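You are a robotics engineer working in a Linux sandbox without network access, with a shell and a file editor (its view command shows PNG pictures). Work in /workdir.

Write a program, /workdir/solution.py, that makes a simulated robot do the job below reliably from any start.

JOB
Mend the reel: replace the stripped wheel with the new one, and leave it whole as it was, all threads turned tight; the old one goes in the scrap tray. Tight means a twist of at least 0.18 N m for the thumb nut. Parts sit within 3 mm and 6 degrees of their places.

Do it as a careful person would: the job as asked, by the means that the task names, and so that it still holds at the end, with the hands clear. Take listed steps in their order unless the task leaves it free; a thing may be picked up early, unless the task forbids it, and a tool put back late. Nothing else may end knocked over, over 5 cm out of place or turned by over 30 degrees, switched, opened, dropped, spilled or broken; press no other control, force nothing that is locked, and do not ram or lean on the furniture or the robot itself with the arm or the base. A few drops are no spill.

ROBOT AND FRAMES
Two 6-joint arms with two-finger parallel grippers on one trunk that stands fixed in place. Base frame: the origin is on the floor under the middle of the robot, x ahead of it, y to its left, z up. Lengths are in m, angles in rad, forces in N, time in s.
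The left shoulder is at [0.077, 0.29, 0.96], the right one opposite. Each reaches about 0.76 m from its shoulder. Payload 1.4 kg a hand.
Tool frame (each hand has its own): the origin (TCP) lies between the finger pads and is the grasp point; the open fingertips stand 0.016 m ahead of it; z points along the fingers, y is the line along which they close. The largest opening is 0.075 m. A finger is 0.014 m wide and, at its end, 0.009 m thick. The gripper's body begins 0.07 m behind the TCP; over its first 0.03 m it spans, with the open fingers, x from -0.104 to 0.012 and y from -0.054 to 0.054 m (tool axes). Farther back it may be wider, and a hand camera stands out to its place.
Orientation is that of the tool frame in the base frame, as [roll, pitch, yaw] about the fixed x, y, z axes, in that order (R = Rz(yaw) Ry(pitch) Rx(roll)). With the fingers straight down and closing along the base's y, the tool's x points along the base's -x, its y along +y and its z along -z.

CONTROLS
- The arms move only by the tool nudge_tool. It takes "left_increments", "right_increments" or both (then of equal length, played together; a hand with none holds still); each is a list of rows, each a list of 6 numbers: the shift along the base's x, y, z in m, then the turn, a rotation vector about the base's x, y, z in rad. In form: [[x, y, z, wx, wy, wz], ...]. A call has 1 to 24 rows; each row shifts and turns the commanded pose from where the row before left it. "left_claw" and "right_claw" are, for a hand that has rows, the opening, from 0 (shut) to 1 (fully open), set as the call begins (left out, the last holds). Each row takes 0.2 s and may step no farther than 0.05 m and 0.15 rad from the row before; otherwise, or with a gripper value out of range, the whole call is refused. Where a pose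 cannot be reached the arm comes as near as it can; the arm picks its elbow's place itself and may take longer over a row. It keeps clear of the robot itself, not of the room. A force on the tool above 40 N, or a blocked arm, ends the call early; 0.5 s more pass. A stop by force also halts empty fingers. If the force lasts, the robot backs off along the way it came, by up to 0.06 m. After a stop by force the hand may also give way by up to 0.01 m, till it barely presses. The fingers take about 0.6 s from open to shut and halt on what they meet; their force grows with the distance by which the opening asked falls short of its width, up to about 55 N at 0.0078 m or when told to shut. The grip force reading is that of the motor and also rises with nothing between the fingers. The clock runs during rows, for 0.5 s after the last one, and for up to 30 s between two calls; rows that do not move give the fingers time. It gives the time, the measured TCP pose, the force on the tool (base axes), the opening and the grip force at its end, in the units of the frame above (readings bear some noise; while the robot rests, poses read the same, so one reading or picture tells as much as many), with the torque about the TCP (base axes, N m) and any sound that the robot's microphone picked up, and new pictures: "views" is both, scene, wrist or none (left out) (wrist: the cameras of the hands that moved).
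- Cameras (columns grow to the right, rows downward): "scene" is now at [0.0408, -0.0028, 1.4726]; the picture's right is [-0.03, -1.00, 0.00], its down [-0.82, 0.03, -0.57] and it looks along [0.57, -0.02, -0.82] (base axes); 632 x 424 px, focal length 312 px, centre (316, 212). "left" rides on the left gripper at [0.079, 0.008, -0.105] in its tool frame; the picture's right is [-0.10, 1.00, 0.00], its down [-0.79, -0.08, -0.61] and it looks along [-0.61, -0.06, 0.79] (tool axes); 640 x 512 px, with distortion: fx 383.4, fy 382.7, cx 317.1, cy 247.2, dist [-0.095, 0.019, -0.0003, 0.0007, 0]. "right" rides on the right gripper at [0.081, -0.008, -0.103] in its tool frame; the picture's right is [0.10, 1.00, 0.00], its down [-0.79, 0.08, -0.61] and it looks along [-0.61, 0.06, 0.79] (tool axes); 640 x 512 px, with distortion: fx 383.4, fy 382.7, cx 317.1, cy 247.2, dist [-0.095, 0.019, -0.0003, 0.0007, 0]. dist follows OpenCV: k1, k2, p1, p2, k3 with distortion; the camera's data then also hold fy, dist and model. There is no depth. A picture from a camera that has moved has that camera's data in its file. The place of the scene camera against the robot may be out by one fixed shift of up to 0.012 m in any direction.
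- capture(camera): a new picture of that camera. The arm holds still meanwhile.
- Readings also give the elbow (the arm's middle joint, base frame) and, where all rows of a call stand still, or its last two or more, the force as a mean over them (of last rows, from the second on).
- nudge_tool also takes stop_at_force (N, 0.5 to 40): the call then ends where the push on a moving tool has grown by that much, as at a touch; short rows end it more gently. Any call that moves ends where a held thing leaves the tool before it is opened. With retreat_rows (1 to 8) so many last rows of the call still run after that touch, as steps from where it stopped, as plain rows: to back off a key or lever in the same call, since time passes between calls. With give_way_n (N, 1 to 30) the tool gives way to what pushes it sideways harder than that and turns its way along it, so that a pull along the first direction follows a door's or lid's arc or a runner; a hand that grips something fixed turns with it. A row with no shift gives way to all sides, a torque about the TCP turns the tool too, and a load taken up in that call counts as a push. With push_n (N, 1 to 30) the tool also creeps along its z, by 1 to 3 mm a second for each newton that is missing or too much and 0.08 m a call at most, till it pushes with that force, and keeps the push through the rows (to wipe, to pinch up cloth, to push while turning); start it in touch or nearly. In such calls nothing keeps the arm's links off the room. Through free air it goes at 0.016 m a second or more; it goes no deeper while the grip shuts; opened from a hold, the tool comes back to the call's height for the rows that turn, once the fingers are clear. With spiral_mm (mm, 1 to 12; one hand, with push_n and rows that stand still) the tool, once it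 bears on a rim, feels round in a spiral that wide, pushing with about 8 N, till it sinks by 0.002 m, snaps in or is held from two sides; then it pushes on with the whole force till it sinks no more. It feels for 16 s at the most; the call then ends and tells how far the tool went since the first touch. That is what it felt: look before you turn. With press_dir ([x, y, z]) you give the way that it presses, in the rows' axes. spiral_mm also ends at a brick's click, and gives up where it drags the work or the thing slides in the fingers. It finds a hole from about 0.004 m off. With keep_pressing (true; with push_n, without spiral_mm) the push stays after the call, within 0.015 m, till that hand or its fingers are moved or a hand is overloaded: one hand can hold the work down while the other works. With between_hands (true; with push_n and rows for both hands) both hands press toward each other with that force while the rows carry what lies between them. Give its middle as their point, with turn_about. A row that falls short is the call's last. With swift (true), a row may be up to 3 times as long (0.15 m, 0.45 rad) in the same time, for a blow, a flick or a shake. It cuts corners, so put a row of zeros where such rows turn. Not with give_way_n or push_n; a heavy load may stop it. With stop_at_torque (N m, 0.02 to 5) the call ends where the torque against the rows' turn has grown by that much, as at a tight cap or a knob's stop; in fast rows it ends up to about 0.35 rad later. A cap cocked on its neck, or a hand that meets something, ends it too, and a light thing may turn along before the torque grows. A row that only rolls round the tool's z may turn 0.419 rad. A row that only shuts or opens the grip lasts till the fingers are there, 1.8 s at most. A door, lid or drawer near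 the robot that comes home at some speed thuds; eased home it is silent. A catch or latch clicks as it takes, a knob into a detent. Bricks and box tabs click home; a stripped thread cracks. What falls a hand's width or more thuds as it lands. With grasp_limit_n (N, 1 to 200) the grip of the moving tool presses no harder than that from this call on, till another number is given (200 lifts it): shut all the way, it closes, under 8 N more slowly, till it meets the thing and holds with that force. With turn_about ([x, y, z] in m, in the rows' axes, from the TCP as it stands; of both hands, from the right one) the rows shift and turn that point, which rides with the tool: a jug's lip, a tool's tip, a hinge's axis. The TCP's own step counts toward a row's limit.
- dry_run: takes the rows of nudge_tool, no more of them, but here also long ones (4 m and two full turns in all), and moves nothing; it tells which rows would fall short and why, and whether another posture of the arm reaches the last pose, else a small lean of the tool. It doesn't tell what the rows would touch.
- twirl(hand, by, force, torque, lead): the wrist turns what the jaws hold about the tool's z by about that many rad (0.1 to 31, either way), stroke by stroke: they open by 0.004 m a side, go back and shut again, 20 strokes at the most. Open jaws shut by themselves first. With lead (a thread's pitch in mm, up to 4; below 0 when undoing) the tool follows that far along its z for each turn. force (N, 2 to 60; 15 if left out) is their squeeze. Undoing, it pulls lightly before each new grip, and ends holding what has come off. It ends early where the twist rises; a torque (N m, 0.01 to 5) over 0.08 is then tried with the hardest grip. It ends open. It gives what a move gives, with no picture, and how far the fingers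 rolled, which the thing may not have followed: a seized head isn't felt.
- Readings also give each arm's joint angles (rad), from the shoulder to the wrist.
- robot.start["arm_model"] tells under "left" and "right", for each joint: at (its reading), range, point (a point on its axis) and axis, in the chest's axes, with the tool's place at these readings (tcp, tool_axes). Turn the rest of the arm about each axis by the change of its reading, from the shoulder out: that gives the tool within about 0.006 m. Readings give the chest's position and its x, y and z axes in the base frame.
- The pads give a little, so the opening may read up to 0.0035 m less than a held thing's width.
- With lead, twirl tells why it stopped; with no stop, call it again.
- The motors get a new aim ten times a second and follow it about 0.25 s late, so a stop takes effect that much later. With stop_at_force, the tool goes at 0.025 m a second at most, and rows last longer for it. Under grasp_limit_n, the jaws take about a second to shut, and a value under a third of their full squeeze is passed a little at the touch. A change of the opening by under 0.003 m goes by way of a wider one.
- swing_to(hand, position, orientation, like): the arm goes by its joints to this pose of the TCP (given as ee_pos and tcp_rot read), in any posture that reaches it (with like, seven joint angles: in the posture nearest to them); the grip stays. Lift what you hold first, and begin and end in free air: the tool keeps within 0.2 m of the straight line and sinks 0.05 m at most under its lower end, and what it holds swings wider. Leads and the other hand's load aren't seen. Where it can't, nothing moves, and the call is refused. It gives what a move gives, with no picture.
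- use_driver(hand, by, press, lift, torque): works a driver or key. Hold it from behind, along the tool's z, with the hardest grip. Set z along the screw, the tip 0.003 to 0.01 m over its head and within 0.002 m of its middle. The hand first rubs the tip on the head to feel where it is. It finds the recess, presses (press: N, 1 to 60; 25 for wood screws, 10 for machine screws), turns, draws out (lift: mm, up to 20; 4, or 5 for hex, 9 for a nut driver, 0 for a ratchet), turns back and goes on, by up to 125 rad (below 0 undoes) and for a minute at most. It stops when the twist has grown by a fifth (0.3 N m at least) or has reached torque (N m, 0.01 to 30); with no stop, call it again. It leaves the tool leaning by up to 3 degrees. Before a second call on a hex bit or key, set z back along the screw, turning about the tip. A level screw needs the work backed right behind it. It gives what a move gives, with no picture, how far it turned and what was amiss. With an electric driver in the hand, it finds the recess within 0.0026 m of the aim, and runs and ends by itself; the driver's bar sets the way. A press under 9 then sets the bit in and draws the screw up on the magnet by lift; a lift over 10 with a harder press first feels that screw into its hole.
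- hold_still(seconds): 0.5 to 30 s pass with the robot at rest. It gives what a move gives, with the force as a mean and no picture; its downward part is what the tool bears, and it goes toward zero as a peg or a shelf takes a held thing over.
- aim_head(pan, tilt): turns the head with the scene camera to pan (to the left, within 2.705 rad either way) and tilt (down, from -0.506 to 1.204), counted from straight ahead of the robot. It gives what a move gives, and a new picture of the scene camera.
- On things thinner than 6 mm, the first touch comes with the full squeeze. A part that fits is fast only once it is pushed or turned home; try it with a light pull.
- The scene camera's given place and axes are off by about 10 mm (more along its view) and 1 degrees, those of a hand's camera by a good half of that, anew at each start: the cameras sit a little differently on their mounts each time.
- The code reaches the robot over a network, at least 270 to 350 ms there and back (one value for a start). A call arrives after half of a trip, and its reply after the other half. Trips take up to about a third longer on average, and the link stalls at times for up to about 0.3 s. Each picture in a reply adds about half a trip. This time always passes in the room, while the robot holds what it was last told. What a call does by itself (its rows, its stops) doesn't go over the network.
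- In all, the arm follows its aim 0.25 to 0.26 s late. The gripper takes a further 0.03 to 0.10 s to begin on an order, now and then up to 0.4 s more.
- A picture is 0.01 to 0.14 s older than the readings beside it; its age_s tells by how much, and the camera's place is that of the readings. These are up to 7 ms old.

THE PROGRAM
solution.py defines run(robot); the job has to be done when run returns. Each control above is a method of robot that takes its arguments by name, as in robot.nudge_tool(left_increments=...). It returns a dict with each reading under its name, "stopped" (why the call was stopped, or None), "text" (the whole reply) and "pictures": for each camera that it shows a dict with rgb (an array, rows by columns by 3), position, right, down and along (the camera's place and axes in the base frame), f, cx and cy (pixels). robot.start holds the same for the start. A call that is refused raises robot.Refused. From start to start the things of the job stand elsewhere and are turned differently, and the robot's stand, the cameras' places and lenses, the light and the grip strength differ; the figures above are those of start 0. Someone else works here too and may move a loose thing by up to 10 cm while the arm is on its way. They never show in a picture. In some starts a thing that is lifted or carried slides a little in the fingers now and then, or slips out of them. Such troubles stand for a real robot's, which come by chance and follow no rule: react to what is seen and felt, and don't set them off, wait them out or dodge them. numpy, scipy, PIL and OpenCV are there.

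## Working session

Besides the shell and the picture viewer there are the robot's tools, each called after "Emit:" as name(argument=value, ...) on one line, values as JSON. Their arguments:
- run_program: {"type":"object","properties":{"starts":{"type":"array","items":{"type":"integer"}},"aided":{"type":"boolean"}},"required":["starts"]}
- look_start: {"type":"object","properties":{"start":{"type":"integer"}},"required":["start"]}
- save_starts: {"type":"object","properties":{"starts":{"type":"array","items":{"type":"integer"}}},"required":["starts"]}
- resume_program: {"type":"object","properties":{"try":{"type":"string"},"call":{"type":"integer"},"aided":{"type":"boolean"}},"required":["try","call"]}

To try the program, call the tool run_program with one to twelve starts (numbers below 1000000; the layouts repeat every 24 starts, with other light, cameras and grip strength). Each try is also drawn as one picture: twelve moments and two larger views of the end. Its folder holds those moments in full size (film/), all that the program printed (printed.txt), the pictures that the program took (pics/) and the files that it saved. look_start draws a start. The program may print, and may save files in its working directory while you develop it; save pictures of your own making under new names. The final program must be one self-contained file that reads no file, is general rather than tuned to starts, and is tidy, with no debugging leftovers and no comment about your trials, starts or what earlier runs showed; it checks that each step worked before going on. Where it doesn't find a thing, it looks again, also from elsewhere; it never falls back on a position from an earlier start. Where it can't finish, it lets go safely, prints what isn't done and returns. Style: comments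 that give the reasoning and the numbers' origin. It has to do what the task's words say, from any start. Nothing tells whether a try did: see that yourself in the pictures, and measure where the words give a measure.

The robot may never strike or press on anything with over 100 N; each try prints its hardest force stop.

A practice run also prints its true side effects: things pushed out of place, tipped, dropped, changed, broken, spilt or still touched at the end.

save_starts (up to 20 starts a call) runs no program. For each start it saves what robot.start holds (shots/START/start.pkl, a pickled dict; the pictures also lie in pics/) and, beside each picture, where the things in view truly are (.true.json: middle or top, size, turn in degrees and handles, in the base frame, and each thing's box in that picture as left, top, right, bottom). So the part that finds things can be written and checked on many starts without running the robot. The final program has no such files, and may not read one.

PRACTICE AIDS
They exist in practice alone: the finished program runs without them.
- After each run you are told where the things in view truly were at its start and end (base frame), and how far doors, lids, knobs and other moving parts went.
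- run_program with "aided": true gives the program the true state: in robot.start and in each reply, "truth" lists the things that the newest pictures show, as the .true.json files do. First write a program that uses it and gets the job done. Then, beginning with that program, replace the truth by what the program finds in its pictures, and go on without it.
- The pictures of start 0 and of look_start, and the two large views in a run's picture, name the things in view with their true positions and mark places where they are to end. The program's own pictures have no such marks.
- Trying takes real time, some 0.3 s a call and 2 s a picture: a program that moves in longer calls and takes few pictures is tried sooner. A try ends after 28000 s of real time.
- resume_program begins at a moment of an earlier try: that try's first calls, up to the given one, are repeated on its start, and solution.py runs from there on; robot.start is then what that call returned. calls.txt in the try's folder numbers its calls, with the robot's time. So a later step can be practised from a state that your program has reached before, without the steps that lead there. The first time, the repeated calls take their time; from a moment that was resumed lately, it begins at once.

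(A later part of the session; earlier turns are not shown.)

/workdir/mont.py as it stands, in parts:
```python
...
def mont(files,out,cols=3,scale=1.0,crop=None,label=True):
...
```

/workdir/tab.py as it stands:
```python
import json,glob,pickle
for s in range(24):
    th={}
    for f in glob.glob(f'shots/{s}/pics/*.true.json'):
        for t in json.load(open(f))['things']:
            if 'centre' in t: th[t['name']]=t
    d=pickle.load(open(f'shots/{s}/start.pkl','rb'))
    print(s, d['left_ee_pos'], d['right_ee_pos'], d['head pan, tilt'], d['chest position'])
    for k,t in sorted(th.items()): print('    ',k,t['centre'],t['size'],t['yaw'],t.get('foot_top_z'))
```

```bash
cd /workdir && cat src/b_models.py && cat dv.py && cat mont.py && cat t1.py && cat t3.py && cat solution.py | tail -80
```

```text
# ------------------------------------------------------------------------------ the gripper

# Outline of the two fingers as the right hand's camera sees them (tool axes, jaws shut), triangulated
# from pictures at several openings. The left hand is its mirror image.
FINGER_OUTLINES = (
    (1, np.array([[6.7, 25.9, -57.8], [6.3, 7.0, -11.8], [6.2, 2.45, 14.6], [5.95, 0.0, 15.65],
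                  [-5.1, 0.0, 15.6], [-17.5, -0.15, 1.1], [-36.4, 1.35, -18.85]]) * MM,
     (12, 8, 1, 4, 4, 9)),
    (-1, np.array([[3.8, -25.1, -59.9], [6.0, -23.4, -49.6], [6.05, -7.5, -11.8], [5.85, -2.9, 14.85],
                   [6.2, -0.2, 15.7], [-4.75, -0.05, 15.2], [-17.45, -0.1, 1.65],
                   [-35.5, -1.35, -18.15]]) * MM,
     (3, 12, 8, 1, 4, 4, 9)))
FINGERTIP = 16 * MM
FULL_OPENING = 75 * MM


def finger_outlines(side, opening):
    mirror = [1, -1, 1] if side == "left" else [1, 1, 1]
    return [((corners + [0, sign * opening / 2, 0]) * mirror, counts)
            for sign, corners, counts in FINGER_OUTLINES]


def design_seat(side):
    """The hand camera's pose in the tool frame as drawn; each one really sits about 5 mm off."""
    sign = 1 if side == "left" else -1
    along, right = np.array([-0.6094, -0.0597 * sign, 0.7906]), np.array([-0.0975 * sign, 0.9952, 0])
    return pose(squared_up(np.array([right, np.cross(along, right), along]).T),
                [0.0795, 0.0078 * sign, -0.1046])


def find_seat(picture, side, opening, known=None):
    """Fits the dark fingers' outline; gives the camera's true pose in the tool frame, and the fit."""
    view = View(picture, design_seat(side))
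    darkness = -16 * np.sqrt(view.rgb.max(-1))
    edges = []
    for corners, counts in finger_outlines(side, opening):
        middle = corners[[1, -2]].mean(0)
        for start, end, count in zip(corners, corners[1:], counts):
            across = np.cross(end - start, start - view.eye)
            across *= np.sign(across @ (start - middle))
            edges.append(line_edge(start, end, unit(across), count, darkness, least=5, scatter=0.25))
    if known is None:
        shifts = lattice((15 * MM, 0.75 * MM), (15 * MM, 0.75 * MM), (22 * MM, 2 * MM))
        start = best_shift(view, [edge.only(slice(None, None, 2)) for edge in edges], np.eye(4),
                           shifts @ view.frame[:3, :3].T, cap=5)
    else:
        start = view.frame @ inverse(known)
    fit = Fit(view, lambda frame: edges, np.eye(4), [6 * MM] * 3 + [0.45 * DEG] * 3, (6, 4, 2, 2),
              start=start, pivot=view.eye)
    return inverse(fit.frame) @ view.frame, fit


def hide_gripper(view, tool, side, opening):
    for corners, _ in finger_outlines(side, opening):
        root = corners[[0, -1]] + [[0, 0, -5 * MM], [-25 * MM, 0, -30 * MM]]
        pixels = view.project(carry(tool, np.r_[root[:1], corners, root[1:]]))
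        outline = [np.round(pixels).astype(np.int32)]
        cv2.fillPoly(view.hidden, outline, 1)
        cv2.polylines(view.hidden, outline, True, 1, 5)
    view.hide(carry(tool, box((-0.09, 0.012), (-0.07, 0.07), (-0.1, -0.055))))


# ------------------------------------------------------------------------------ the jig

# The jig's frame stands on the bench under the reel's post, with x toward the case's lug. All
# measures are from pictures of the parts, scaled by the lid's 80 mm.
PLATE_X, PLATE_Y, PLATE_TOP = (-62 * MM, 72 * MM), (-70 * MM, 70 * MM), 14 * MM
SCREWS = [(x * MM, y * MM) for x in (-54, 64) for y in (-62, 62)]
SCREW_RADIUS, SCREW_RISE = 3.9 * MM, 0.7 * MM
CASE_RADIUS, CASE_TOP = 40 * MM, 43 * MM


def plate_edges(view):
    """The plate's rim and screws. In red the plate's top outshines its flanks, bench and screws."""
    red = np.ascontiguousarray(view.rgb[..., 0])
    corners = np.array([[PLATE_X[i], PLATE_Y[k], PLATE_TOP] for i, k in ((0, 0), (1, 0), (1, 1), (0, 1))])
    edges = [line_edge(a, b, unit(np.cross(b - a, UP)), 24, red, least=8)
             for a, b in zip(corners, np.roll(corners, -1, 0))]
    return edges + [round_edge(SCREW_RADIUS, PLATE_TOP + SCREW_RISE, 12, red, centre, sign=-1, least=8,
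                               scatter=0.3) for centre in SCREWS]


from lib import *
import pickle,glob,json,time
from mont import mont
np.set_printoptions(precision=2,suppress=True,linewidth=200)
def rpose(r,h): return pose(Rotation.from_euler('xyz',r[h+'_tcp_rot']).as_matrix(),r[h+'_ee_pos'])
def draw(view,fits=(),curves=(),s=2,at=None,half=110,gamma=1,mask=False):
    rgb=255*(view.rgb/255)**gamma
    if mask: rgb=rgb*(1-0.4*view.hidden[...,None])
    im=cv2.resize(rgb.clip(0,255).astype(np.uint8),None,fx=s,fy=s,interpolation=cv2.INTER_CUBIC)
    P=lambda u:tuple(int(round(k)) for k in np.clip((u+0.5)*s-0.5,-1e4,1e4))
    for f in fits:
        if f is None: continue
        for u,a in zip(f.found,f.agrees): cv2.circle(im,P(u),1,(0,255,0) if a else (255,0,255),-1)
    for C in curves:
        for u in view.project(C): cv2.circle(im,P(u),1,(255,255,0),-1)
    if at is not None:
        u=view.project(at).astype(int).clip(0,[view.width,view.height]); h=half
        im=np.pad(im,((h*s,h*s),(h*s,h*s),(0,0)))[u[1]*s:(u[1]+2*h)*s,u[0]*s:(u[0]+2*h)*s]
    im=im[...,::-1].copy()
    return cv2.rotate(im,cv2.ROTATE_180) if view.width==640 and view.height==512 else im
def ring(r,z,n=40,c=(0,0)): return r*heading(np.linspace(0,2*np.pi,n,endpoint=False))+[*c,z]
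import sys,cv2,numpy as np
def mont(files,out,cols=3,scale=1.0,crop=None,label=True):
    ims=[]
    for f in files:
        im=cv2.imread(f) if isinstance(f,str) else f
        if crop: im=im[crop[1]:crop[3],crop[0]:crop[2]]
        im=cv2.resize(im,None,fx=scale,fy=scale,interpolation=cv2.INTER_CUBIC if scale>1 else cv2.INTER_AREA)
        if label and isinstance(f,str): cv2.putText(im,'/'.join(f.split('/')[-3:]).replace('/pics','')[-34:],(3,14),0,0.45,(0,255,255),1)
        ims.append(im)
    h=max(i.shape[0] for i in ims);w=max(i.shape[1] for i in ims)
    rows=(len(ims)+cols-1)//cols
    M=np.zeros((rows*h,cols*w,3),np.uint8)
    for k,i in enumerate(ims): M[k//cols*h:k//cols*h+i.shape[0],k%cols*w:k%cols*w+i.shape[1]]=i
    cv2.imwrite(out,M)
if __name__=='__main__':
    import argparse
    p=argparse.ArgumentParser();p.add_argument('out');p.add_argument('files',nargs='+');p.add_argument('-c',type=int,default=3);p.add_argument('-s',type=float,default=1);p.add_argument('--crop',type=int,nargs=4)
    a=p.parse_args();mont(a.files,a.out,a.c,a.s,a.crop)
from dv import *
log=pickle.load(open('runs/005_start5/log.pkl','rb'))
P=[(a,r) for k,a,r in log if r.get('pictures') and 'right' in r['pictures']]
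t=time.time();seat,f=find_seat(P[0][1]['pictures']['right'],'right',0.075);print(time.time()-t)
for a,r in P[:14]:
    s,f=find_seat(r['pictures']['right'],'right',r['right_width'],seat); print(r['right_width'],gap(s,design_seat('right'))*1000,f.share,f.count,np.sqrt(np.diag(f.covariance))*1000)
seat=find_seat(P[10][1]['pictures']['right'],'right',0.075,seat)[0]
jig=pose(place=[.39,-.17,.74]); ch=Chain(log[0][2],'right'); ims=[];out=[]
for a,r in P[1:]:
    tool=rpose(r,'right'); v=View(r['pictures']['right'],tool@seat); hide_gripper(v,tool,'right',r['right_width'])
    E=plate_edges(v)
    st=best_shift(v,E,jig,lattice((0.025,0.001),(0.025,0.001),(0.015,0.005)))
    f=Fit(v,lambda fr:E,jig,[0.02]*3+[0.08]*3,(12,8,5,3),start=st)
    v.hide(carry(f.frame,cylinder(0.041,0.014,0.047)));v.hide(carry(f.frame,cylinder(0.014,0.04,0.077)));v.hide(carry(f.frame,box((0.04,0.064),(-.027,.027),(0.014,0.034))))
    f=Fit(v,lambda fr:E,jig,[0.02]*3+[0.08]*3,(3,2,2),start=f.frame)
    true=jig@inverse(f.frame)@tool
    q=ch.solve(tool,np.array(r['right_joint angles'])[ch.used]); qt=ch.solve(true,q)
    g=gap(true,tool)
    print(f.count,round(f.share,2),g[:3]*1000,g[3:]/DEG,'dq',(qt-q)/DEG,'q',q,np.sqrt(np.diag(f.covariance))[:3]*1000)
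    ims.append(draw(v,[f],s=2,mask=True)); out.append((r,true,q))
pickle.dump((seat,out),open('o5.pkl','wb'))
mont([ims[i] for i in (2,8,12,20)],'v/a.png',2,0.75)
from dv import *
import sys
def joints(ch,r,h):
    q0=np.array(r[h+'_joint angles'])[ch.used]; T,J=ch.jacobian(q0); w=np.r_[[1/1e-4]*3,[1/6e-4]*3]
    A=np.r_[J*w[:,None],np.eye(6)/7e-4]; b=np.r_[gap(rpose(r,h),T)*w,np.zeros(6)]
    return q0+np.linalg.lstsq(A,b,rcond=None)[0]
def plot(series,name,W=300,H=260):
    rows=[]
    for row in series:
        ims=[]
        for (xs,ys,lab) in row:
            im=np.full((H,W,3),255,np.uint8); P=lambda x,y:(int(W/2+x*W/2/0.03),int(H/2-y*H/2/0.03))
            for g in np.arange(-0.03,0.031,0.01): cv2.line(im,P(g,-1),P(g,1),(220,)*3);cv2.line(im,P(-1,g),P(1,g),(220,)*3)
            for (x,y),col in zip(zip(xs,ys),((255,0,0),(0,0,255))):
                pts=np.array([P(a,b) for a,b in zip(x,y)]); cv2.polylines(im,[pts],False,col,1)
                for p in pts: cv2.circle(im,tuple(int(v) for v in p),1,col,-1)
            cv2.putText(im,lab,(3,12),0,0.45,(0,0,0)); cv2.rectangle(im,(0,0),(W-1,H-1),(0,0,0)); ims.append(im)
        rows.append(np.hstack(ims))
    cv2.imwrite(name,np.vstack(rows))
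if __name__=='__main__':
  S=[];ims=[]
  for s in (0,1,8,20):
    log=pickle.load(open(f'runs/008_start{s}/log.pkl','rb')); st=log[0][2]; h=log[-1][1][0]; ch=Chain(st,h)
    c=[t for t in st['truth'] if t['name']=='reel lid'][0]['centre']; jig=pose(place=[c[0],c[1],.74])
    seat,f=find_seat(st['pictures'][h],h,0.075)
    Q=[];C=[];QT=[];CT=[]
    for tag,(h,T),r in log[4:]:
        q=joints(ch,r,h); Q.append(q); C.append(ch.solve(T,q))
        if r.get('pictures'):
            tool=ch.tool_at(q); v=View(r['pictures'][h],tool@seat); hide_gripper(v,tool,h,0.075); E=plate_edges(v)
            stt=best_shift(v,E,jig,lattice((0.025,0.001),(0.025,0.001),(0.015,0.005)))
            f=Fit(v,lambda fr:E,jig,[0.02]*3+[0.08]*3,(12,8,5,3),start=stt)
            v.hide(carry(f.frame,cylinder(0.041,0.014,0.047)));v.hide(carry(f.frame,cylinder(0.014,0.04,0.077)));v.hide(carry(f.frame,box((0.04,0.064),(-.027,.027),(0.014,0.034))))
            f=Fit(v,lambda fr:E,jig,[0.02]*3+[0.08]*3,(3,2,2),start=f.frame)
            QT.append(ch.solve(jig@inverse(f.frame)@tool,q)-q); CT.append(C[-1])
    ims.append(draw(v,[f],s=1))
    Q,C,QT,CT=map(np.array,(Q,C,QT,CT)); print(s,'off',QT.mean(0)/DEG,'sd',QT.std(0)/DEG,f.count,f.share)
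    S.append([((C[:,j]-C[0,j],CT[:,j]-C[0,j]),(Q[:,j]-C[0,j],(QT[:,j]-QT[:,j].mean())*3),f's{s} j{j+1}') for j in range(6)])
  plot(S,'v/a.png'); mont(ims,'v/b.png',2)

def find_seat(picture, side, opening, known=None):
    """Fits the dark fingers' outline; gives the camera's true pose in the tool frame, and the fit."""
    view = View(picture, design_seat(side))
    darkness = -16 * np.sqrt(view.rgb.max(-1))
    edges = []
    for corners, counts in finger_outlines(side, opening):
        middle = corners[[1, -2]].mean(0)
        for start, end, count in zip(corners, corners[1:], counts):
            across = np.cross(end - start, start - view.eye)
            across *= np.sign(across @ (start - middle))
            edges.append(line_edge(start, end, unit(across), count, darkness, least=5, scatter=0.25))
    if known is None:
        shifts = lattice((15 * MM, 0.75 * MM), (15 * MM, 0.75 * MM), (22 * MM, 2 * MM))
        start = best_shift(view, [edge.only(slice(None, None, 2)) for edge in edges], np.eye(4),
                           shifts @ view.frame[:3, :3].T, cap=5)
    else:
        start = view.frame @ inverse(known)
    fit = Fit(view, lambda frame: edges, np.eye(4), [6 * MM] * 3 + [0.45 * DEG] * 3, (6, 4, 2, 2),
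              start=start, pivot=view.eye)
    return inverse(fit.frame) @ view.frame, fit


def hide_gripper(view, tool, side, opening):
    for corners, _ in finger_outlines(side, opening):
        root = corners[[0, -1]] + [[0, 0, -5 * MM], [-25 * MM, 0, -30 * MM]]
        pixels = view.project(carry(tool, np.r_[root[:1], corners, root[1:]]))
        outline = [np.round(pixels).astype(np.int32)]
        cv2.fillPoly(view.hidden, outline, 1)
        cv2.polylines(view.hidden, outline, True, 1, 5)
    view.hide(carry(tool, box((-0.09, 0.012), (-0.07, 0.07), (-0.1, -0.055))))


# ------------------------------------------------------------------------------ the jig

# The jig's frame stands on the bench under the reel's post, with x toward the case's lug. All
# measures are from pictures of the parts, scaled by the lid's 80 mm.
PLATE_X, PLATE_Y, PLATE_TOP = (-62 * MM, 72 * MM), (-70 * MM, 70 * MM), 14 * MM
SCREWS = [(x * MM, y * MM) for x in (-54, 64) for y in (-62, 62)]
SCREW_RADIUS, SCREW_RISE = 3.9 * MM, 0.7 * MM
CASE_RADIUS, CASE_TOP = 40 * MM, 43 * MM


def plate_edges(view):
    """The plate's rim and screws. In red the plate's top outshines its flanks, bench and screws."""
    red = np.ascontiguousarray(view.rgb[..., 0])
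    corners = np.array([[PLATE_X[i], PLATE_Y[k], PLATE_TOP] for i, k in ((0, 0), (1, 0), (1, 1), (0, 1))])
    edges = [line_edge(a, b, unit(np.cross(b - a, UP)), 24, red, least=8)
             for a, b in zip(corners, np.roll(corners, -1, 0))]
    return edges + [round_edge(SCREW_RADIUS, PLATE_TOP + SCREW_RISE, 12, red, centre, sign=-1, least=8,
                               scatter=0.3) for centre in SCREWS]


import pickle
np.set_printoptions(precision=2,suppress=True,linewidth=200)
def rpose(r,h): return pose(Rotation.from_euler('xyz',r[h+'_tcp_rot']).as_matrix(),r[h+'_ee_pos'])
def run(robot):
    log=[('start',None,robot.start)]
    cmd={h:rpose(robot.start,h) for h in ('left','right')}
    def go(h,T,views='none',claw=None,step=0.03,hold=0,tag='go',**k):
        g=gap(T,cmd[h])
        n=int(max(np.ceil(np.linalg.norm(g[:3])/step),np.ceil(np.linalg.norm(g[3:])/0.1),1))
        kw={h+'_increments':[list(g/n)]*n+[[0]*6]*hold}
        if claw is not None: kw[h+'_claw']=claw
        r=robot.nudge_tool(views=views,**kw,**k)
        cmd[h]=T.copy(); log.append((tag,(h,T.copy()),r))
        if 'short' in r['text'] or r['stopped']: print(r['text'])
        return r
    c=np.array([t for t in robot.start['truth'] if t['name']=='reel lid'][0]['centre'])
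    h='left' if c[1]>0 else 'right'; s=1 if h=='left' else -1
    go('left',pose(FINGERS_DOWN,[0.28,0.35,1.0])); go('right',pose(FINGERS_DOWN,[0.28,-0.35,1.0]),'scene')
    az=np.arctan2(c[1]-s*0.3,c[0]-0.06)
    R=turn([0,0,az+s*95*DEG])@FINGERS_DOWN
    go(h,pose(R,[0.35,s*0.25,0.92]))
    r=go(h,pose(R,[c[0],c[1],0.85]),'wrist')
    ch=Chain(robot.start,h); q=ch.solve(cmd[h],np.array(r[h+'_joint angles'])[ch.used]); print(q)
    d=np.array([1,-1,1,1,1,1])*0.003
    for k,sg in enumerate([1]*8+[-1]*16+[1]*16+[-1]*8):
        q=q+sg*d; go(h,ch.tool_at(q),'wrist' if k%2 else 'none',tag='play')
    pickle.dump(log,open('log.pkl','wb'))
```

View /workdir/start0/pics/000_scene.png

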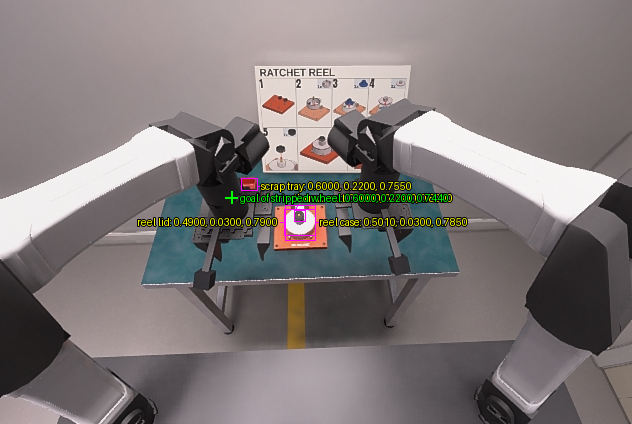

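```bash
cd /workdir && python tab.py 2>&1 | head -40; ls runs runs/004_start1/pics runs/005_start5/pics | head -120; cat shots/5/pics/000_scene.true.json
```

```text
0 [0.3057, 0.1334, 0.9713] [0.3151, -0.1136, 0.971] [-0.033, 0.969] [-0.0001, 0.0, 0.9601]
     new wheel [0.548, -0.18, 0.752] [0.049, 0.049, 0.025] 139.0 [0.74, 0.765]
     reel case [0.501, 0.03, 0.785] [0.08, 0.102, 0.062] -90.0 [0.754, 0.816]
     reel lid [0.49, 0.03, 0.79] [0.08, 0.08, 0.023] -90.0 [0.779, 0.802]
     scrap tray [0.6, 0.22, 0.755] [0.12, 0.12, 0.03] -90.0 [0.74, 0.77]
     thumb nut [0.49, 0.03, 0.809] [0.028, 0.028, 0.015] -90.0 [0.802, 0.817]
1 [0.3202, 0.1022, 0.9712] [0.3587, -0.2318, 0.9714] [-0.084, 0.97] [0.0001, -0.0001, 0.9599]
     leaflet [0.721, -0.19, 0.873] [0.42, 0.193, 0.265] -88.0 [0.74, 1.005]
     new wheel [0.548, -0.223, 0.752] [0.049, 0.049, 0.025] 80.0 [0.74, 0.765]
     reel case [0.501, -0.07, 0.785] [0.08, 0.102, 0.062] -90.0 [0.754, 0.816]
     reel lid [0.49, -0.07, 0.79] [0.08, 0.08, 0.023] -90.0 [0.779, 0.802]
     scrap tray [0.6, 0.12, 0.755] [0.12, 0.12, 0.03] -90.0 [0.74, 0.77]
     thumb nut [0.49, -0.07, 0.809] [0.028, 0.028, 0.015] -90.0 [0.802, 0.817]
2 [0.3033, 0.1402, 0.9718] [0.3142, -0.1149, 0.9709] [0.084, 0.962] [-0.0001, 0.0, 0.96]
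     new wheel [0.611, -0.06, 0.752] [0.049, 0.049, 0.025] -140.0 [0.74, 0.765]
     reel case [0.501, 0.03, 0.785] [0.08, 0.102, 0.062] -90.0 [0.754, 0.816]
     reel lid [0.49, 0.03, 0.79] [0.08, 0.08, 0.023] -90.0 [0.779, 0.802]
     scrap tray [0.6, 0.22, 0.755] [0.12, 0.12, 0.03] -90.0 [0.74, 0.77]
     thumb nut [0.49, 0.03, 0.809] [0.028, 0.028, 0.015] -90.0 [0.802, 0.817]
3 [0.2686, 0.0576, 0.9716] [0.2767, -0.1871, 1.0258] [-0.25, 0.941] [-0.0, -0.0001, 0.9601]
     new wheel [0.45, -0.248, 0.752] [0.049, 0.049, 0.025] -26.0 [0.74, 0.765]
     reel case [0.501, -0.12, 0.785] [0.08, 0.102, 0.062] -90.0 [0.754, 0.816]
     reel lid [0.49, -0.12, 0.79] [0.08, 0.08, 0.023] -90.0 [0.779, 0.802]
     scrap tray [0.6, 0.07, 0.755] [0.12, 0.12, 0.03] -90.0 [0.74, 0.77]
     thumb nut [0.49, -0.12, 0.809] [0.028, 0.028, 0.015] -90.0 [0.802, 0.817]
4 [0.274, 0.0153, 0.9727] [0.3051, -0.25, 0.9712] [-0.112, 0.979] [-0.0001, -0.0, 0.9601]
     new wheel [0.483, -0.319, 0.752] [0.049, 0.049, 0.025] 164.0 [0.74, 0.765]
     reel case [0.501, -0.17, 0.785] [0.08, 0.102, 0.062] -90.0 [0.754, 0.816]
     reel lid [0.49, -0.17, 0.79] [0.08, 0.08, 0.023] -90.0 [0.779, 0.802]
     scrap tray [0.6, 0.02, 0.755] [0.12, 0.12, 0.03] -90.0 [0.74, 0.77]
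     thumb nut [0.49, -0.17, 0.809] [0.028, 0.028, 0.015] -90.0 [0.802, 0.817]
5 [0.2744, 0.0069, 0.9961] [0.2971, -0.2587, 0.9709] [-0.391, 1.052] [-0.0001, -0.0002, 0.9599]
     leaflet [0.651, -0.281, 0.873] [0.42, 0.193, 0.265] -100.0 [0.74, 1.005]
     new wheel [0.386, -0.32, 0.752] [0.049, 0.049, 0.025] 152.0 [0.74, 0.765]
     reel case [0.401, -0.17, 0.785] [0.08, 0.102, 0.062] -90.0 [0.754, 0.816]
     reel lid [0.39, -0.17, 0.79] [0.08, 0.08, 0.023] -90.0 [0.779, 0.802]
     scrap tray [0.5, 0.02, 0.755] [0.12, 0.12, 0.03] -90.0 [0.74, 0.77]
     thumb nut [0.39, -0.17, 0.809] [0.028, 0.028, 0.015] -90.0 [0.802, 0.817]
6 [0.2657, 0.0695, 1.0147] [0.2977, -0.1463, 1.0106] [-0.091, 0.97] [0.0001, 0.0, 0.9599]
     new wheel [0.493, -0.207, 0.752] [0.049, 0.049, 0.025] 125.0 [0.74, 0.765]
runs:
002_start1
004_start1
005_start5
008_start0
008_start1
008_start20
008_start8

runs/004_start1/pics:
000_left.json
000_left.png
000_right.json
000_right.png
000_scene.json
000_scene.png
002_scene.json
002_scene.png
003_right.json
003_right.png
004_right.json
004_right.png
006_right.json
006_right.png
007_right.json
007_right.png
008_right.json
008_right.png
010_right.json
010_right.png
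011_right.json
011_right.png
012_right.json
012_right.png
014_right.json
014_right.png
015_right.json
015_right.png
016_right.json
016_right.png
018_right.json
018_right.png
019_right.json
019_right.png
021_right.json
021_right.png
022_right.json
022_right.png
023_right.json
023_right.png

runs/005_start5/pics:
000_left.json
000_left.png
000_right.json
000_right.png
000_scene.json
000_scene.png
002_scene.json
002_scene.png
004_right.json
004_right.png
095_right.json
095_right.png
097_right.json
097_right.png
098_right.json
098_right.png
099_right.json
099_right.png
101_right.json
101_right.png
102_right.json
102_right.png
103_right.json
103_right.png
105_right.json
105_right.png
106_right.json
106_right.png
108_right.json
108_right.png
109_right.json
109_right.png
110_right.json
110_right.png
112_right.json
112_right.png
113_right.json
113_right.png
114_right.json
114_right.png
115_right.json
115_right.png
117_right.json
117_right.png
118_right.json
118_right.png
119_right.json
119_right.png
120_right.json
120_right.png
122_right.json
122_right.png
123_right.json
123_right.png
124_right.json
124_right.png
125_right.json
125_right.png
127_right.json
127_right.png
128_right.json
128_right.png
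129_right.json
129_right.png
{"time_s": 0.0, "things": [{"name": "reel case", "centre": [0.401, -0.17, 0.785], "size": [0.08, 0.102, 0.062], "yaw": -90.0, "tilt": 0, "foot_top_z": [0.754, 0.816], "box": [293, 192, 322, 225]}, {"name": "new wheel", "centre": [0.386, -0.32, 0.752], "size": [0.049, 0.049, 0.025], "yaw": 152.0, "tilt": 0, "foot_top_z": [0.74, 0.765], "box": [346, 192, 362, 207]}, {"name": "reel lid", "centre": [0.39, -0.17, 0.79], "size": [0.08, 0.08, 0.023], "yaw": -90.0, "tilt": 0, "foot_top_z": [0.779, 0.802], "box": [293, 195, 322, 221]}, {"name": "thumb nut", "centre": [0.39, -0.17, 0.809], "size": [0.028, 0.028, 0.015], "yaw": -90.0, "tilt": 0, "foot_top_z": [0.802, 0.817], "box": [302, 198, 312, 208]}, {"name": "scrap tray", "top": [0.5, 0.02, 0.744], "size": [0.114, 0.114], "yaw": -90.0}, {"name": "scrap tray", "centre": [0.5, 0.02, 0.755], "size": [0.12, 0.12, 0.03], "yaw": -90.0, "tilt": 0, "foot_top_z": [0.74, 0.77], "box": [223, 190, 253, 228]}, {"name": "leaflet", "centre": [0.651, -0.281, 0.873], "size": [0.42, 0.193, 0.265], "yaw": -100.0, "tilt": 0, "foot_top_z": [0.74, 1.005], "box": [225, 50, 377, 174]}]}
```

```bash
cd /workdir && python -c "
import pickle
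log=pickle.load(open('runs/005_start5/log.pkl','rb'))
print(log[0][2].keys())
for k,a,r in log[3:6]:
    print(k, r['text'])
    print({k:v for k,v in r.items() if k not in ('pictures','text','truth')})
print(log[0][2]['arm_model'])
"
```

```text
dict_keys(['stopped', 'text', 'clock', 'left_ee_pos', 'left_tcp_rot', 'left_force', 'left_ft_torque', 'left_width', 'left_finger_force', 'left_joint angles', 'left_elbow', 'right_ee_pos', 'right_tcp_rot', 'right_force', 'right_ft_torque', 'right_width', 'right_finger_force', 'right_joint angles', 'right_elbow', 'chest position', 'chest axes', 'head pan, tilt', 'truth', 'pictures', 'arm_model'])
go clock: 8.7
left_ee_pos: [0.2789, 0.3517, 1.0001]
left_tcp_rot: [3.128, 0.0, -3.14]
left_force: [-2.7, -1.4, -2.0]
left_mean force: [-2.58, -1.33, -1.83]
left_ft_torque: [0.05, 0.03, 0.03]
left_width: 0.0749
left_finger_force: 0.0
left_joint angles: [-0.187, -0.016, 0.0, 1.763, 1.393, 1.585, -0.183]
left_elbow: [0.0755, 0.3026, 1.2246]
right_ee_pos: [0.3869, -0.172, 0.9104]
right_tcp_rot: [3.136, -0.003, -3.141]
right_force: [-4.7, -2.1, -1.2]
right_mean force: [-5.59, -2.63, -1.48]
right_ft_torque: [0.03, 0.03, 0.04]
right_width: 0.0751
right_finger_force: 0.1
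right_joint angles: [0.33, 0.49, 0.0, 1.491, 1.164, 1.566, 0.33]
right_elbow: [0.1966, -0.2538, 1.1917]
right joints allow a turn about the tool's z of: [1.745, -2.443]
chest position: [-0.0001, -0.0002, 0.9599]
chest axes: [[1.0, 0.0, 0.0], [0.0, 1.0, 0.0], [0.0, 0.0, 1.0]]
head pan, tilt: [-0.391, 1.052]
{'stopped': None, 'clock': 8.7, 'left_ee_pos': [0.2789, 0.3517, 1.0001], 'left_tcp_rot': [3.128, 0.0, -3.14], 'left_force': [-2.7, -1.4, -2.0], 'left_mean force': [-2.58, -1.33, -1.83], 'left_ft_torque': [0.05, 0.03, 0.03], 'left_width': 0.0749, 'left_finger_force': 0.0, 'left_joint angles': [-0.187, -0.016, 0.0, 1.763, 1.393, 1.585, -0.183], 'left_elbow': [0.0755, 0.3026, 1.2246], 'right_ee_pos': [0.3869, -0.172, 0.9104], 'right_tcp_rot': [3.136, -0.003, -3.141], 'right_force': [-4.7, -2.1, -1.2], 'right_mean force': [-5.59, -2.63, -1.48], 'right_ft_torque': [0.03, 0.03, 0.04], 'right_width': 0.0751, 'right_finger_force': 0.1, 'right_joint angles': [0.33, 0.49, 0.0, 1.491, 1.164, 1.566, 0.33], 'right_elbow': [0.1966, -0.2538, 1.1917], "right joints allow a turn about the tool's z of": [1.745, -2.443], 'chest position': [-0.0001, -0.0002, 0.9599], 'chest axes': [[1.0, 0.0, 0.0], [0.0, 1.0, 0.0], [0.0, 0.0, 1.0]], 'head pan, tilt': [-0.391, 1.052]}
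go clock: 10.4
left_ee_pos: [0.2789, 0.3517, 1.0001]
left_tcp_rot: [3.128, 0.0, -3.14]
left_force: [-1.7, -0.8, -2.3]
left_mean force: [-2.87, -1.45, -1.66]
left_ft_torque: [0.09, 0.01, 0.04]
left_width: 0.0749
left_finger_force: 0.1
left_joint angles: [-0.187, -0.016, 0.0, 1.763, 1.393, 1.585, -0.183]
left_elbow: [0.0755, 0.3026, 1.2246]
right_ee_pos: [0.3924, -0.1699, 0.8671]
right_tcp_rot: [3.131, 0.012, 3.141]
right_force: [0.4, 0.0, 1.4]
right_mean force: [-0.45, -0.75, 1.82]
right_ft_torque: [0.04, 0.03, 0.0]
right_width: 0.0751
right_finger_force: 0.1
right_joint angles: [0.33, 0.538, 0.0, 1.592, 0.998, 1.566, 0.33]
right_elbow: [0.2011, -0.2517, 1.1885]
right joints allow a turn about the tool's z of: [1.745, -2.443]
chest position: [-0.0001, -0.0002, 0.9599]
chest axes: [[1.0, 0.0, 0.0], [0.0, 1.0, 0.0], [0.0, 0.0, 1.0]]
head pan, tilt: [-0.391, 1.052]
{'stopped': None, 'clock': 10.4, 'left_ee_pos': [0.2789, 0.3517, 1.0001], 'left_tcp_rot': [3.128, 0.0, -3.14], 'left_force': [-1.7, -0.8, -2.3], 'left_mean force': [-2.87, -1.45, -1.66], 'left_ft_torque': [0.09, 0.01, 0.04], 'left_width': 0.0749, 'left_finger_force': 0.1, 'left_joint angles': [-0.187, -0.016, 0.0, 1.763, 1.393, 1.585, -0.183], 'left_elbow': [0.0755, 0.3026, 1.2246], 'right_ee_pos': [0.3924, -0.1699, 0.8671], 'right_tcp_rot': [3.131, 0.012, 3.141], 'right_force': [0.4, 0.0, 1.4], 'right_mean force': [-0.45, -0.75, 1.82], 'right_ft_torque': [0.04, 0.03, 0.0], 'right_width': 0.0751, 'right_finger_force': 0.1, 'right_joint angles': [0.33, 0.538, 0.0, 1.592, 0.998, 1.566, 0.33], 'right_elbow': [0.2011, -0.2517, 1.1885], "right joints allow a turn about the tool's z of": [1.745, -2.443], 'chest position': [-0.0001, -0.0002, 0.9599], 'chest axes': [[1.0, 0.0, 0.0], [0.0, 1.0, 0.0], [0.0, 0.0, 1.0]], 'head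 pan, tilt': [-0.391, 1.052]}
go clock: 12.1
left_ee_pos: [0.279, 0.3517, 1.0002]
left_tcp_rot: [3.128, 0.0, -3.14]
left_force: [-3.6, -1.1, -1.7]
left_mean force: [-3.01, -1.24, -1.7]
left_ft_torque: [0.03, -0.02, 0.02]
left_width: 0.0749
left_finger_force: 0.0
left_joint angles: [-0.187, -0.016, 0.0, 1.763, 1.393, 1.585, -0.183]
left_elbow: [0.0755, 0.3026, 1.2246]
right_ee_pos: [0.3923, -0.1699, 0.867]
right_tcp_rot: [3.131, 0.012, 3.141]
right_force: [0.1, -1.0, 1.0]
right_mean force: [0.17, -0.3, 1.36]
right_ft_torque: [0.03, 0.04, 0.05]
right_width: 0.0751
right_finger_force: 0.2
right_joint angles: [0.33, 0.538, 0.0, 1.592, 0.998, 1.566, 0.33]
right_elbow: [0.2011, -0.2517, 1.1885]
right joints allow a turn about the tool's z of: [1.745, -2.443]
chest position: [-0.0001, -0.0002, 0.9599]
chest axes: [[1.0, 0.0, 0.0], [0.0, 1.0, 0.0], [0.0, 0.0, 1.0]]
head pan, tilt: [-0.391, 1.052]
{'stopped': None, 'clock': 12.1, 'left_ee_pos': [0.279, 0.3517, 1.0002], 'left_tcp_rot': [3.128, 0.0, -3.14], 'left_force': [-3.6, -1.1, -1.7], 'left_mean force': [-3.01, -1.24, -1.7], 'left_ft_torque': [0.03, -0.02, 0.02], 'left_width': 0.0749, 'left_finger_force': 0.0, 'left_joint angles': [-0.187, -0.016, 0.0, 1.763, 1.393, 1.585, -0.183], 'left_elbow': [0.0755, 0.3026, 1.2246], 'right_ee_pos': [0.3923, -0.1699, 0.867], 'right_tcp_rot': [3.131, 0.012, 3.141], 'right_force': [0.1, -1.0, 1.0], 'right_mean force': [0.17, -0.3, 1.36], 'right_ft_torque': [0.03, 0.04, 0.05], 'right_width': 0.0751, 'right_finger_force': 0.2, 'right_joint angles': [0.33, 0.538, 0.0, 1.592, 0.998, 1.566, 0.33], 'right_elbow': [0.2011, -0.2517, 1.1885], "right joints allow a turn about the tool's z of": [1.745, -2.443], 'chest position': [-0.0001, -0.0002, 0.9599], 'chest axes': [[1.0, 0.0, 0.0], [0.0, 1.0, 0.0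], [0.0, 0.0, 1.0]], 'head pan, tilt': [-0.391, 1.052]}
{'left': {'at': [0.85137, 0.46897, 0.0, 1.1767, 1.48405, 1.5776, 0.84736], 'range': [[-2.58309, 3.01942], [-1.53589, 2.05949], [0.0, 0.0], [0.03491, 3.05433], [-1.53589, 1.53589], [0.03491, 3.10669], [-2.05949, 2.05949]], 'point': [[0.06, 0.3, -0.0409], [0.0732, 0.2849, 0.0], [0.0732, 0.2849, 0.0], [0.1518, 0.1952, 0.2355], [0.3157, 0.008, 0.277], [0.3424, -0.0223, 0.2035], [0.3168, 0.0072, 0.1677]], 'axis': [[0.0, 0.0, -1.0], [0.7522, 0.6589, 0.0], [0.0, 0.0, 0.0], [0.7522, 0.6589, 0.0], [0.7522, 0.6589, 0.0], [0.6589, -0.7522, 0.0119], [-0.0129, 0.0045, 0.9999]], 'slides': [False, False, False, False, False, False, False], 'tcp': [0.2745, 0.0068, 0.0361], 'tool_axes': [[-0.9999, 0.0039, -0.013], [0.004, 1.0, -0.0044], [0.0129, -0.0045, -0.9999]]}, 'right': {'at': [0.14242, 0.04451, 0.0, 1.81584, 1.27933, 1.56434, 0.14085], 'range': [[-2.58309, 3.01942], [-1.53589, 2.05949], [0.0, 0.0], [0.03491, 3.05433], [-1.53589, 1.53589], [0.03491, 3.10669], [-2.05949, 2.05949]], 'point': [[0.06, -0.3, -0.0409], [0.0798, -0.2971, 0.0], [0.0798, -0.2971, 0.0], [0.0914, -0.2955, 0.2637], [0.3408, -0.2597, 0.2513], [0.3801, -0.2541, 0.1774], [0.341, -0.2595, 0.142]], 'axis': [[0.0, 0.0, 1.0], [-0.1419, 0.9899, 0.0], [0.0, 0.0, 0.0], [-0.1419, 0.9899, 0.0], [-0.1419, 0.9899, 0.0], [-0.9899, -0.1419, -0.0019], [0.001, 0.0066, -1.0]], 'slides': [False, False, False, False, False, False, False], 'tcp': [0.2971, -0.2587, 0.0109], 'tool_axes': [[-1.0, -0.0015, -0.001], [-0.0015, 1.0, 0.0066], [0.001, 0.0066, -1.0]]}}
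```

```bash
cd /workdir && python tab.py 2>&1 | grep -E "^[0-9]|new wheel|reel lid|leaflet" | awk '{printf "%s\n",$0}' | cut -c1-80 | grep -v "^[0-9]" | head -0; python - <<'E'
import json,glob
for s in range(24):
    T={}
    for f in glob.glob(f'shots/{s}/pics/*.true.json'):
        for t in json.load(open(f))['things']:
            if 'centre' in t: T[t['name']]=t
    print(s,[(n,T[n]['centre'][:2],T[n]['yaw']) for n in ('reel lid','new wheel','scrap tray','leaflet') if n in T])
E
python - <<'E'
import cv2,sys
sys.path.insert(0,'/workdir')
from mont import mont
fs=['runs/004_start1/pics/%03d_right.png'%i for i in (3,6,10,14,18,22)]
mont([cv2.rotate(cv2.imread('/workdir/'+f),cv2.ROTATE_180) for f in fs],'/workdir/v/a.png',3,0.9)
E
```

```text
0 [('reel lid', [0.49, 0.03], -90.0), ('new wheel', [0.548, -0.18], 139.0), ('scrap tray', [0.6, 0.22], -90.0)]
1 [('reel lid', [0.49, -0.07], -90.0), ('new wheel', [0.548, -0.223], 80.0), ('scrap tray', [0.6, 0.12], -90.0), ('leaflet', [0.721, -0.19], -88.0)]
2 [('reel lid', [0.49, 0.03], -90.0), ('new wheel', [0.611, -0.06], -140.0), ('scrap tray', [0.6, 0.22], -90.0)]
3 [('reel lid', [0.49, -0.12], -90.0), ('new wheel', [0.45, -0.248], -26.0), ('scrap tray', [0.6, 0.07], -90.0)]
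4 [('reel lid', [0.49, -0.17], -90.0), ('new wheel', [0.483, -0.319], 164.0), ('scrap tray', [0.6, 0.02], -90.0)]
5 [('reel lid', [0.39, -0.17], -90.0), ('new wheel', [0.386, -0.32], 152.0), ('scrap tray', [0.5, 0.02], -90.0), ('leaflet', [0.651, -0.281], -100.0)]
6 [('reel lid', [0.49, -0.07], -90.0), ('new wheel', [0.493, -0.207], 125.0), ('scrap tray', [0.6, 0.12], -90.0)]
7 [('reel lid', [0.49, -0.12], -90.0), ('new wheel', [0.595, -0.327], -149.0), ('scrap tray', [0.6, 0.07], -90.0)]
8 [('reel lid', [0.39, -0.17], -90.0), ('new wheel', [0.318, -0.293], 53.0), ('scrap tray', [0.5, 0.02], -90.0), ('leaflet', [0.612, -0.28], -88.0)]
9 [('reel lid', [0.49, -0.07], -90.0), ('new wheel', [0.395, -0.055], 39.0), ('scrap tray', [0.6, 0.12], -90.0)]
10 [('reel lid', [0.49, -0.12], -90.0), ('new wheel', [0.407, -0.253], 147.0), ('scrap tray', [0.6, 0.07], -90.0), ('leaflet', [0.745, -0.236], -80.0)]
11 [('reel lid', [0.438, -0.042], -135.0), ('new wheel', [0.526, -0.145], -78.0), ('leaflet', [0.671, -0.237], -133.0)]
12 [('reel lid', [0.49, -0.07], -90.0), ('new wheel', [0.401, -0.07], 117.0), ('scrap tray', [0.6, 0.12], -90.0)]
13 [('reel lid', [0.39, -0.17], -90.0), ('new wheel', [0.48, -0.322], 114.0), ('scrap tray', [0.5, 0.02], -90.0), ('leaflet', [0.698, -0.24], -90.0)]
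14 [('reel lid', [0.49, -0.07], -90.0), ('new wheel', [0.526, -0.205], 30.0), ('scrap tray', [0.6, 0.12], -90.0)]
15 [('reel lid', [0.39, -0.17], -90.0), ('new wheel', [0.418, -0.375], -134.0), ('scrap tray', [0.5, 0.02], -90.0), ('leaflet', [0.625, -0.333], -92.0)]
16 [('reel lid', [0.44, -0.17], -90.0), ('new wheel', [0.488, -0.346], 115.0), ('scrap tray', [0.55, 0.02], -90.0)]
17 [('reel lid', [0.49, -0.12], -90.0), ('new wheel', [0.613, -0.096], -6.0), ('scrap tray', [0.6, 0.07], -90.0)]
18 [('reel lid', [0.49, 0.03], -90.0), ('new wheel', [0.576, -0.165], 174.0), ('scrap tray', [0.6, 0.22], -90.0)]
19 [('reel lid', [0.44, -0.17], -90.0), ('new wheel', [0.465, -0.35], -17.0), ('scrap tray', [0.55, 0.02], -90.0)]
20 [('reel lid', [0.49, 0.03], -90.0), ('new wheel', [0.623, 0.092], 156.0), ('scrap tray', [0.6, 0.22], -90.0)]
21 [('reel lid', [0.49, -0.17], -90.0), ('new wheel', [0.587, -0.262], 101.0), ('scrap tray', [0.6, 0.02], -90.0)]
22 [('reel lid', [0.49, -0.07], -90.0), ('new wheel', [0.502, -0.266], 125.0), ('scrap tray', [0.6, 0.12], -90.0)]
23 [('reel lid', [0.44, -0.17], -90.0), ('new wheel', [0.511, -0.324], -98.0), ('scrap tray', [0.55, 0.02], -90.0), ('leaflet', [0.743, -0.211], -90.0)]
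```

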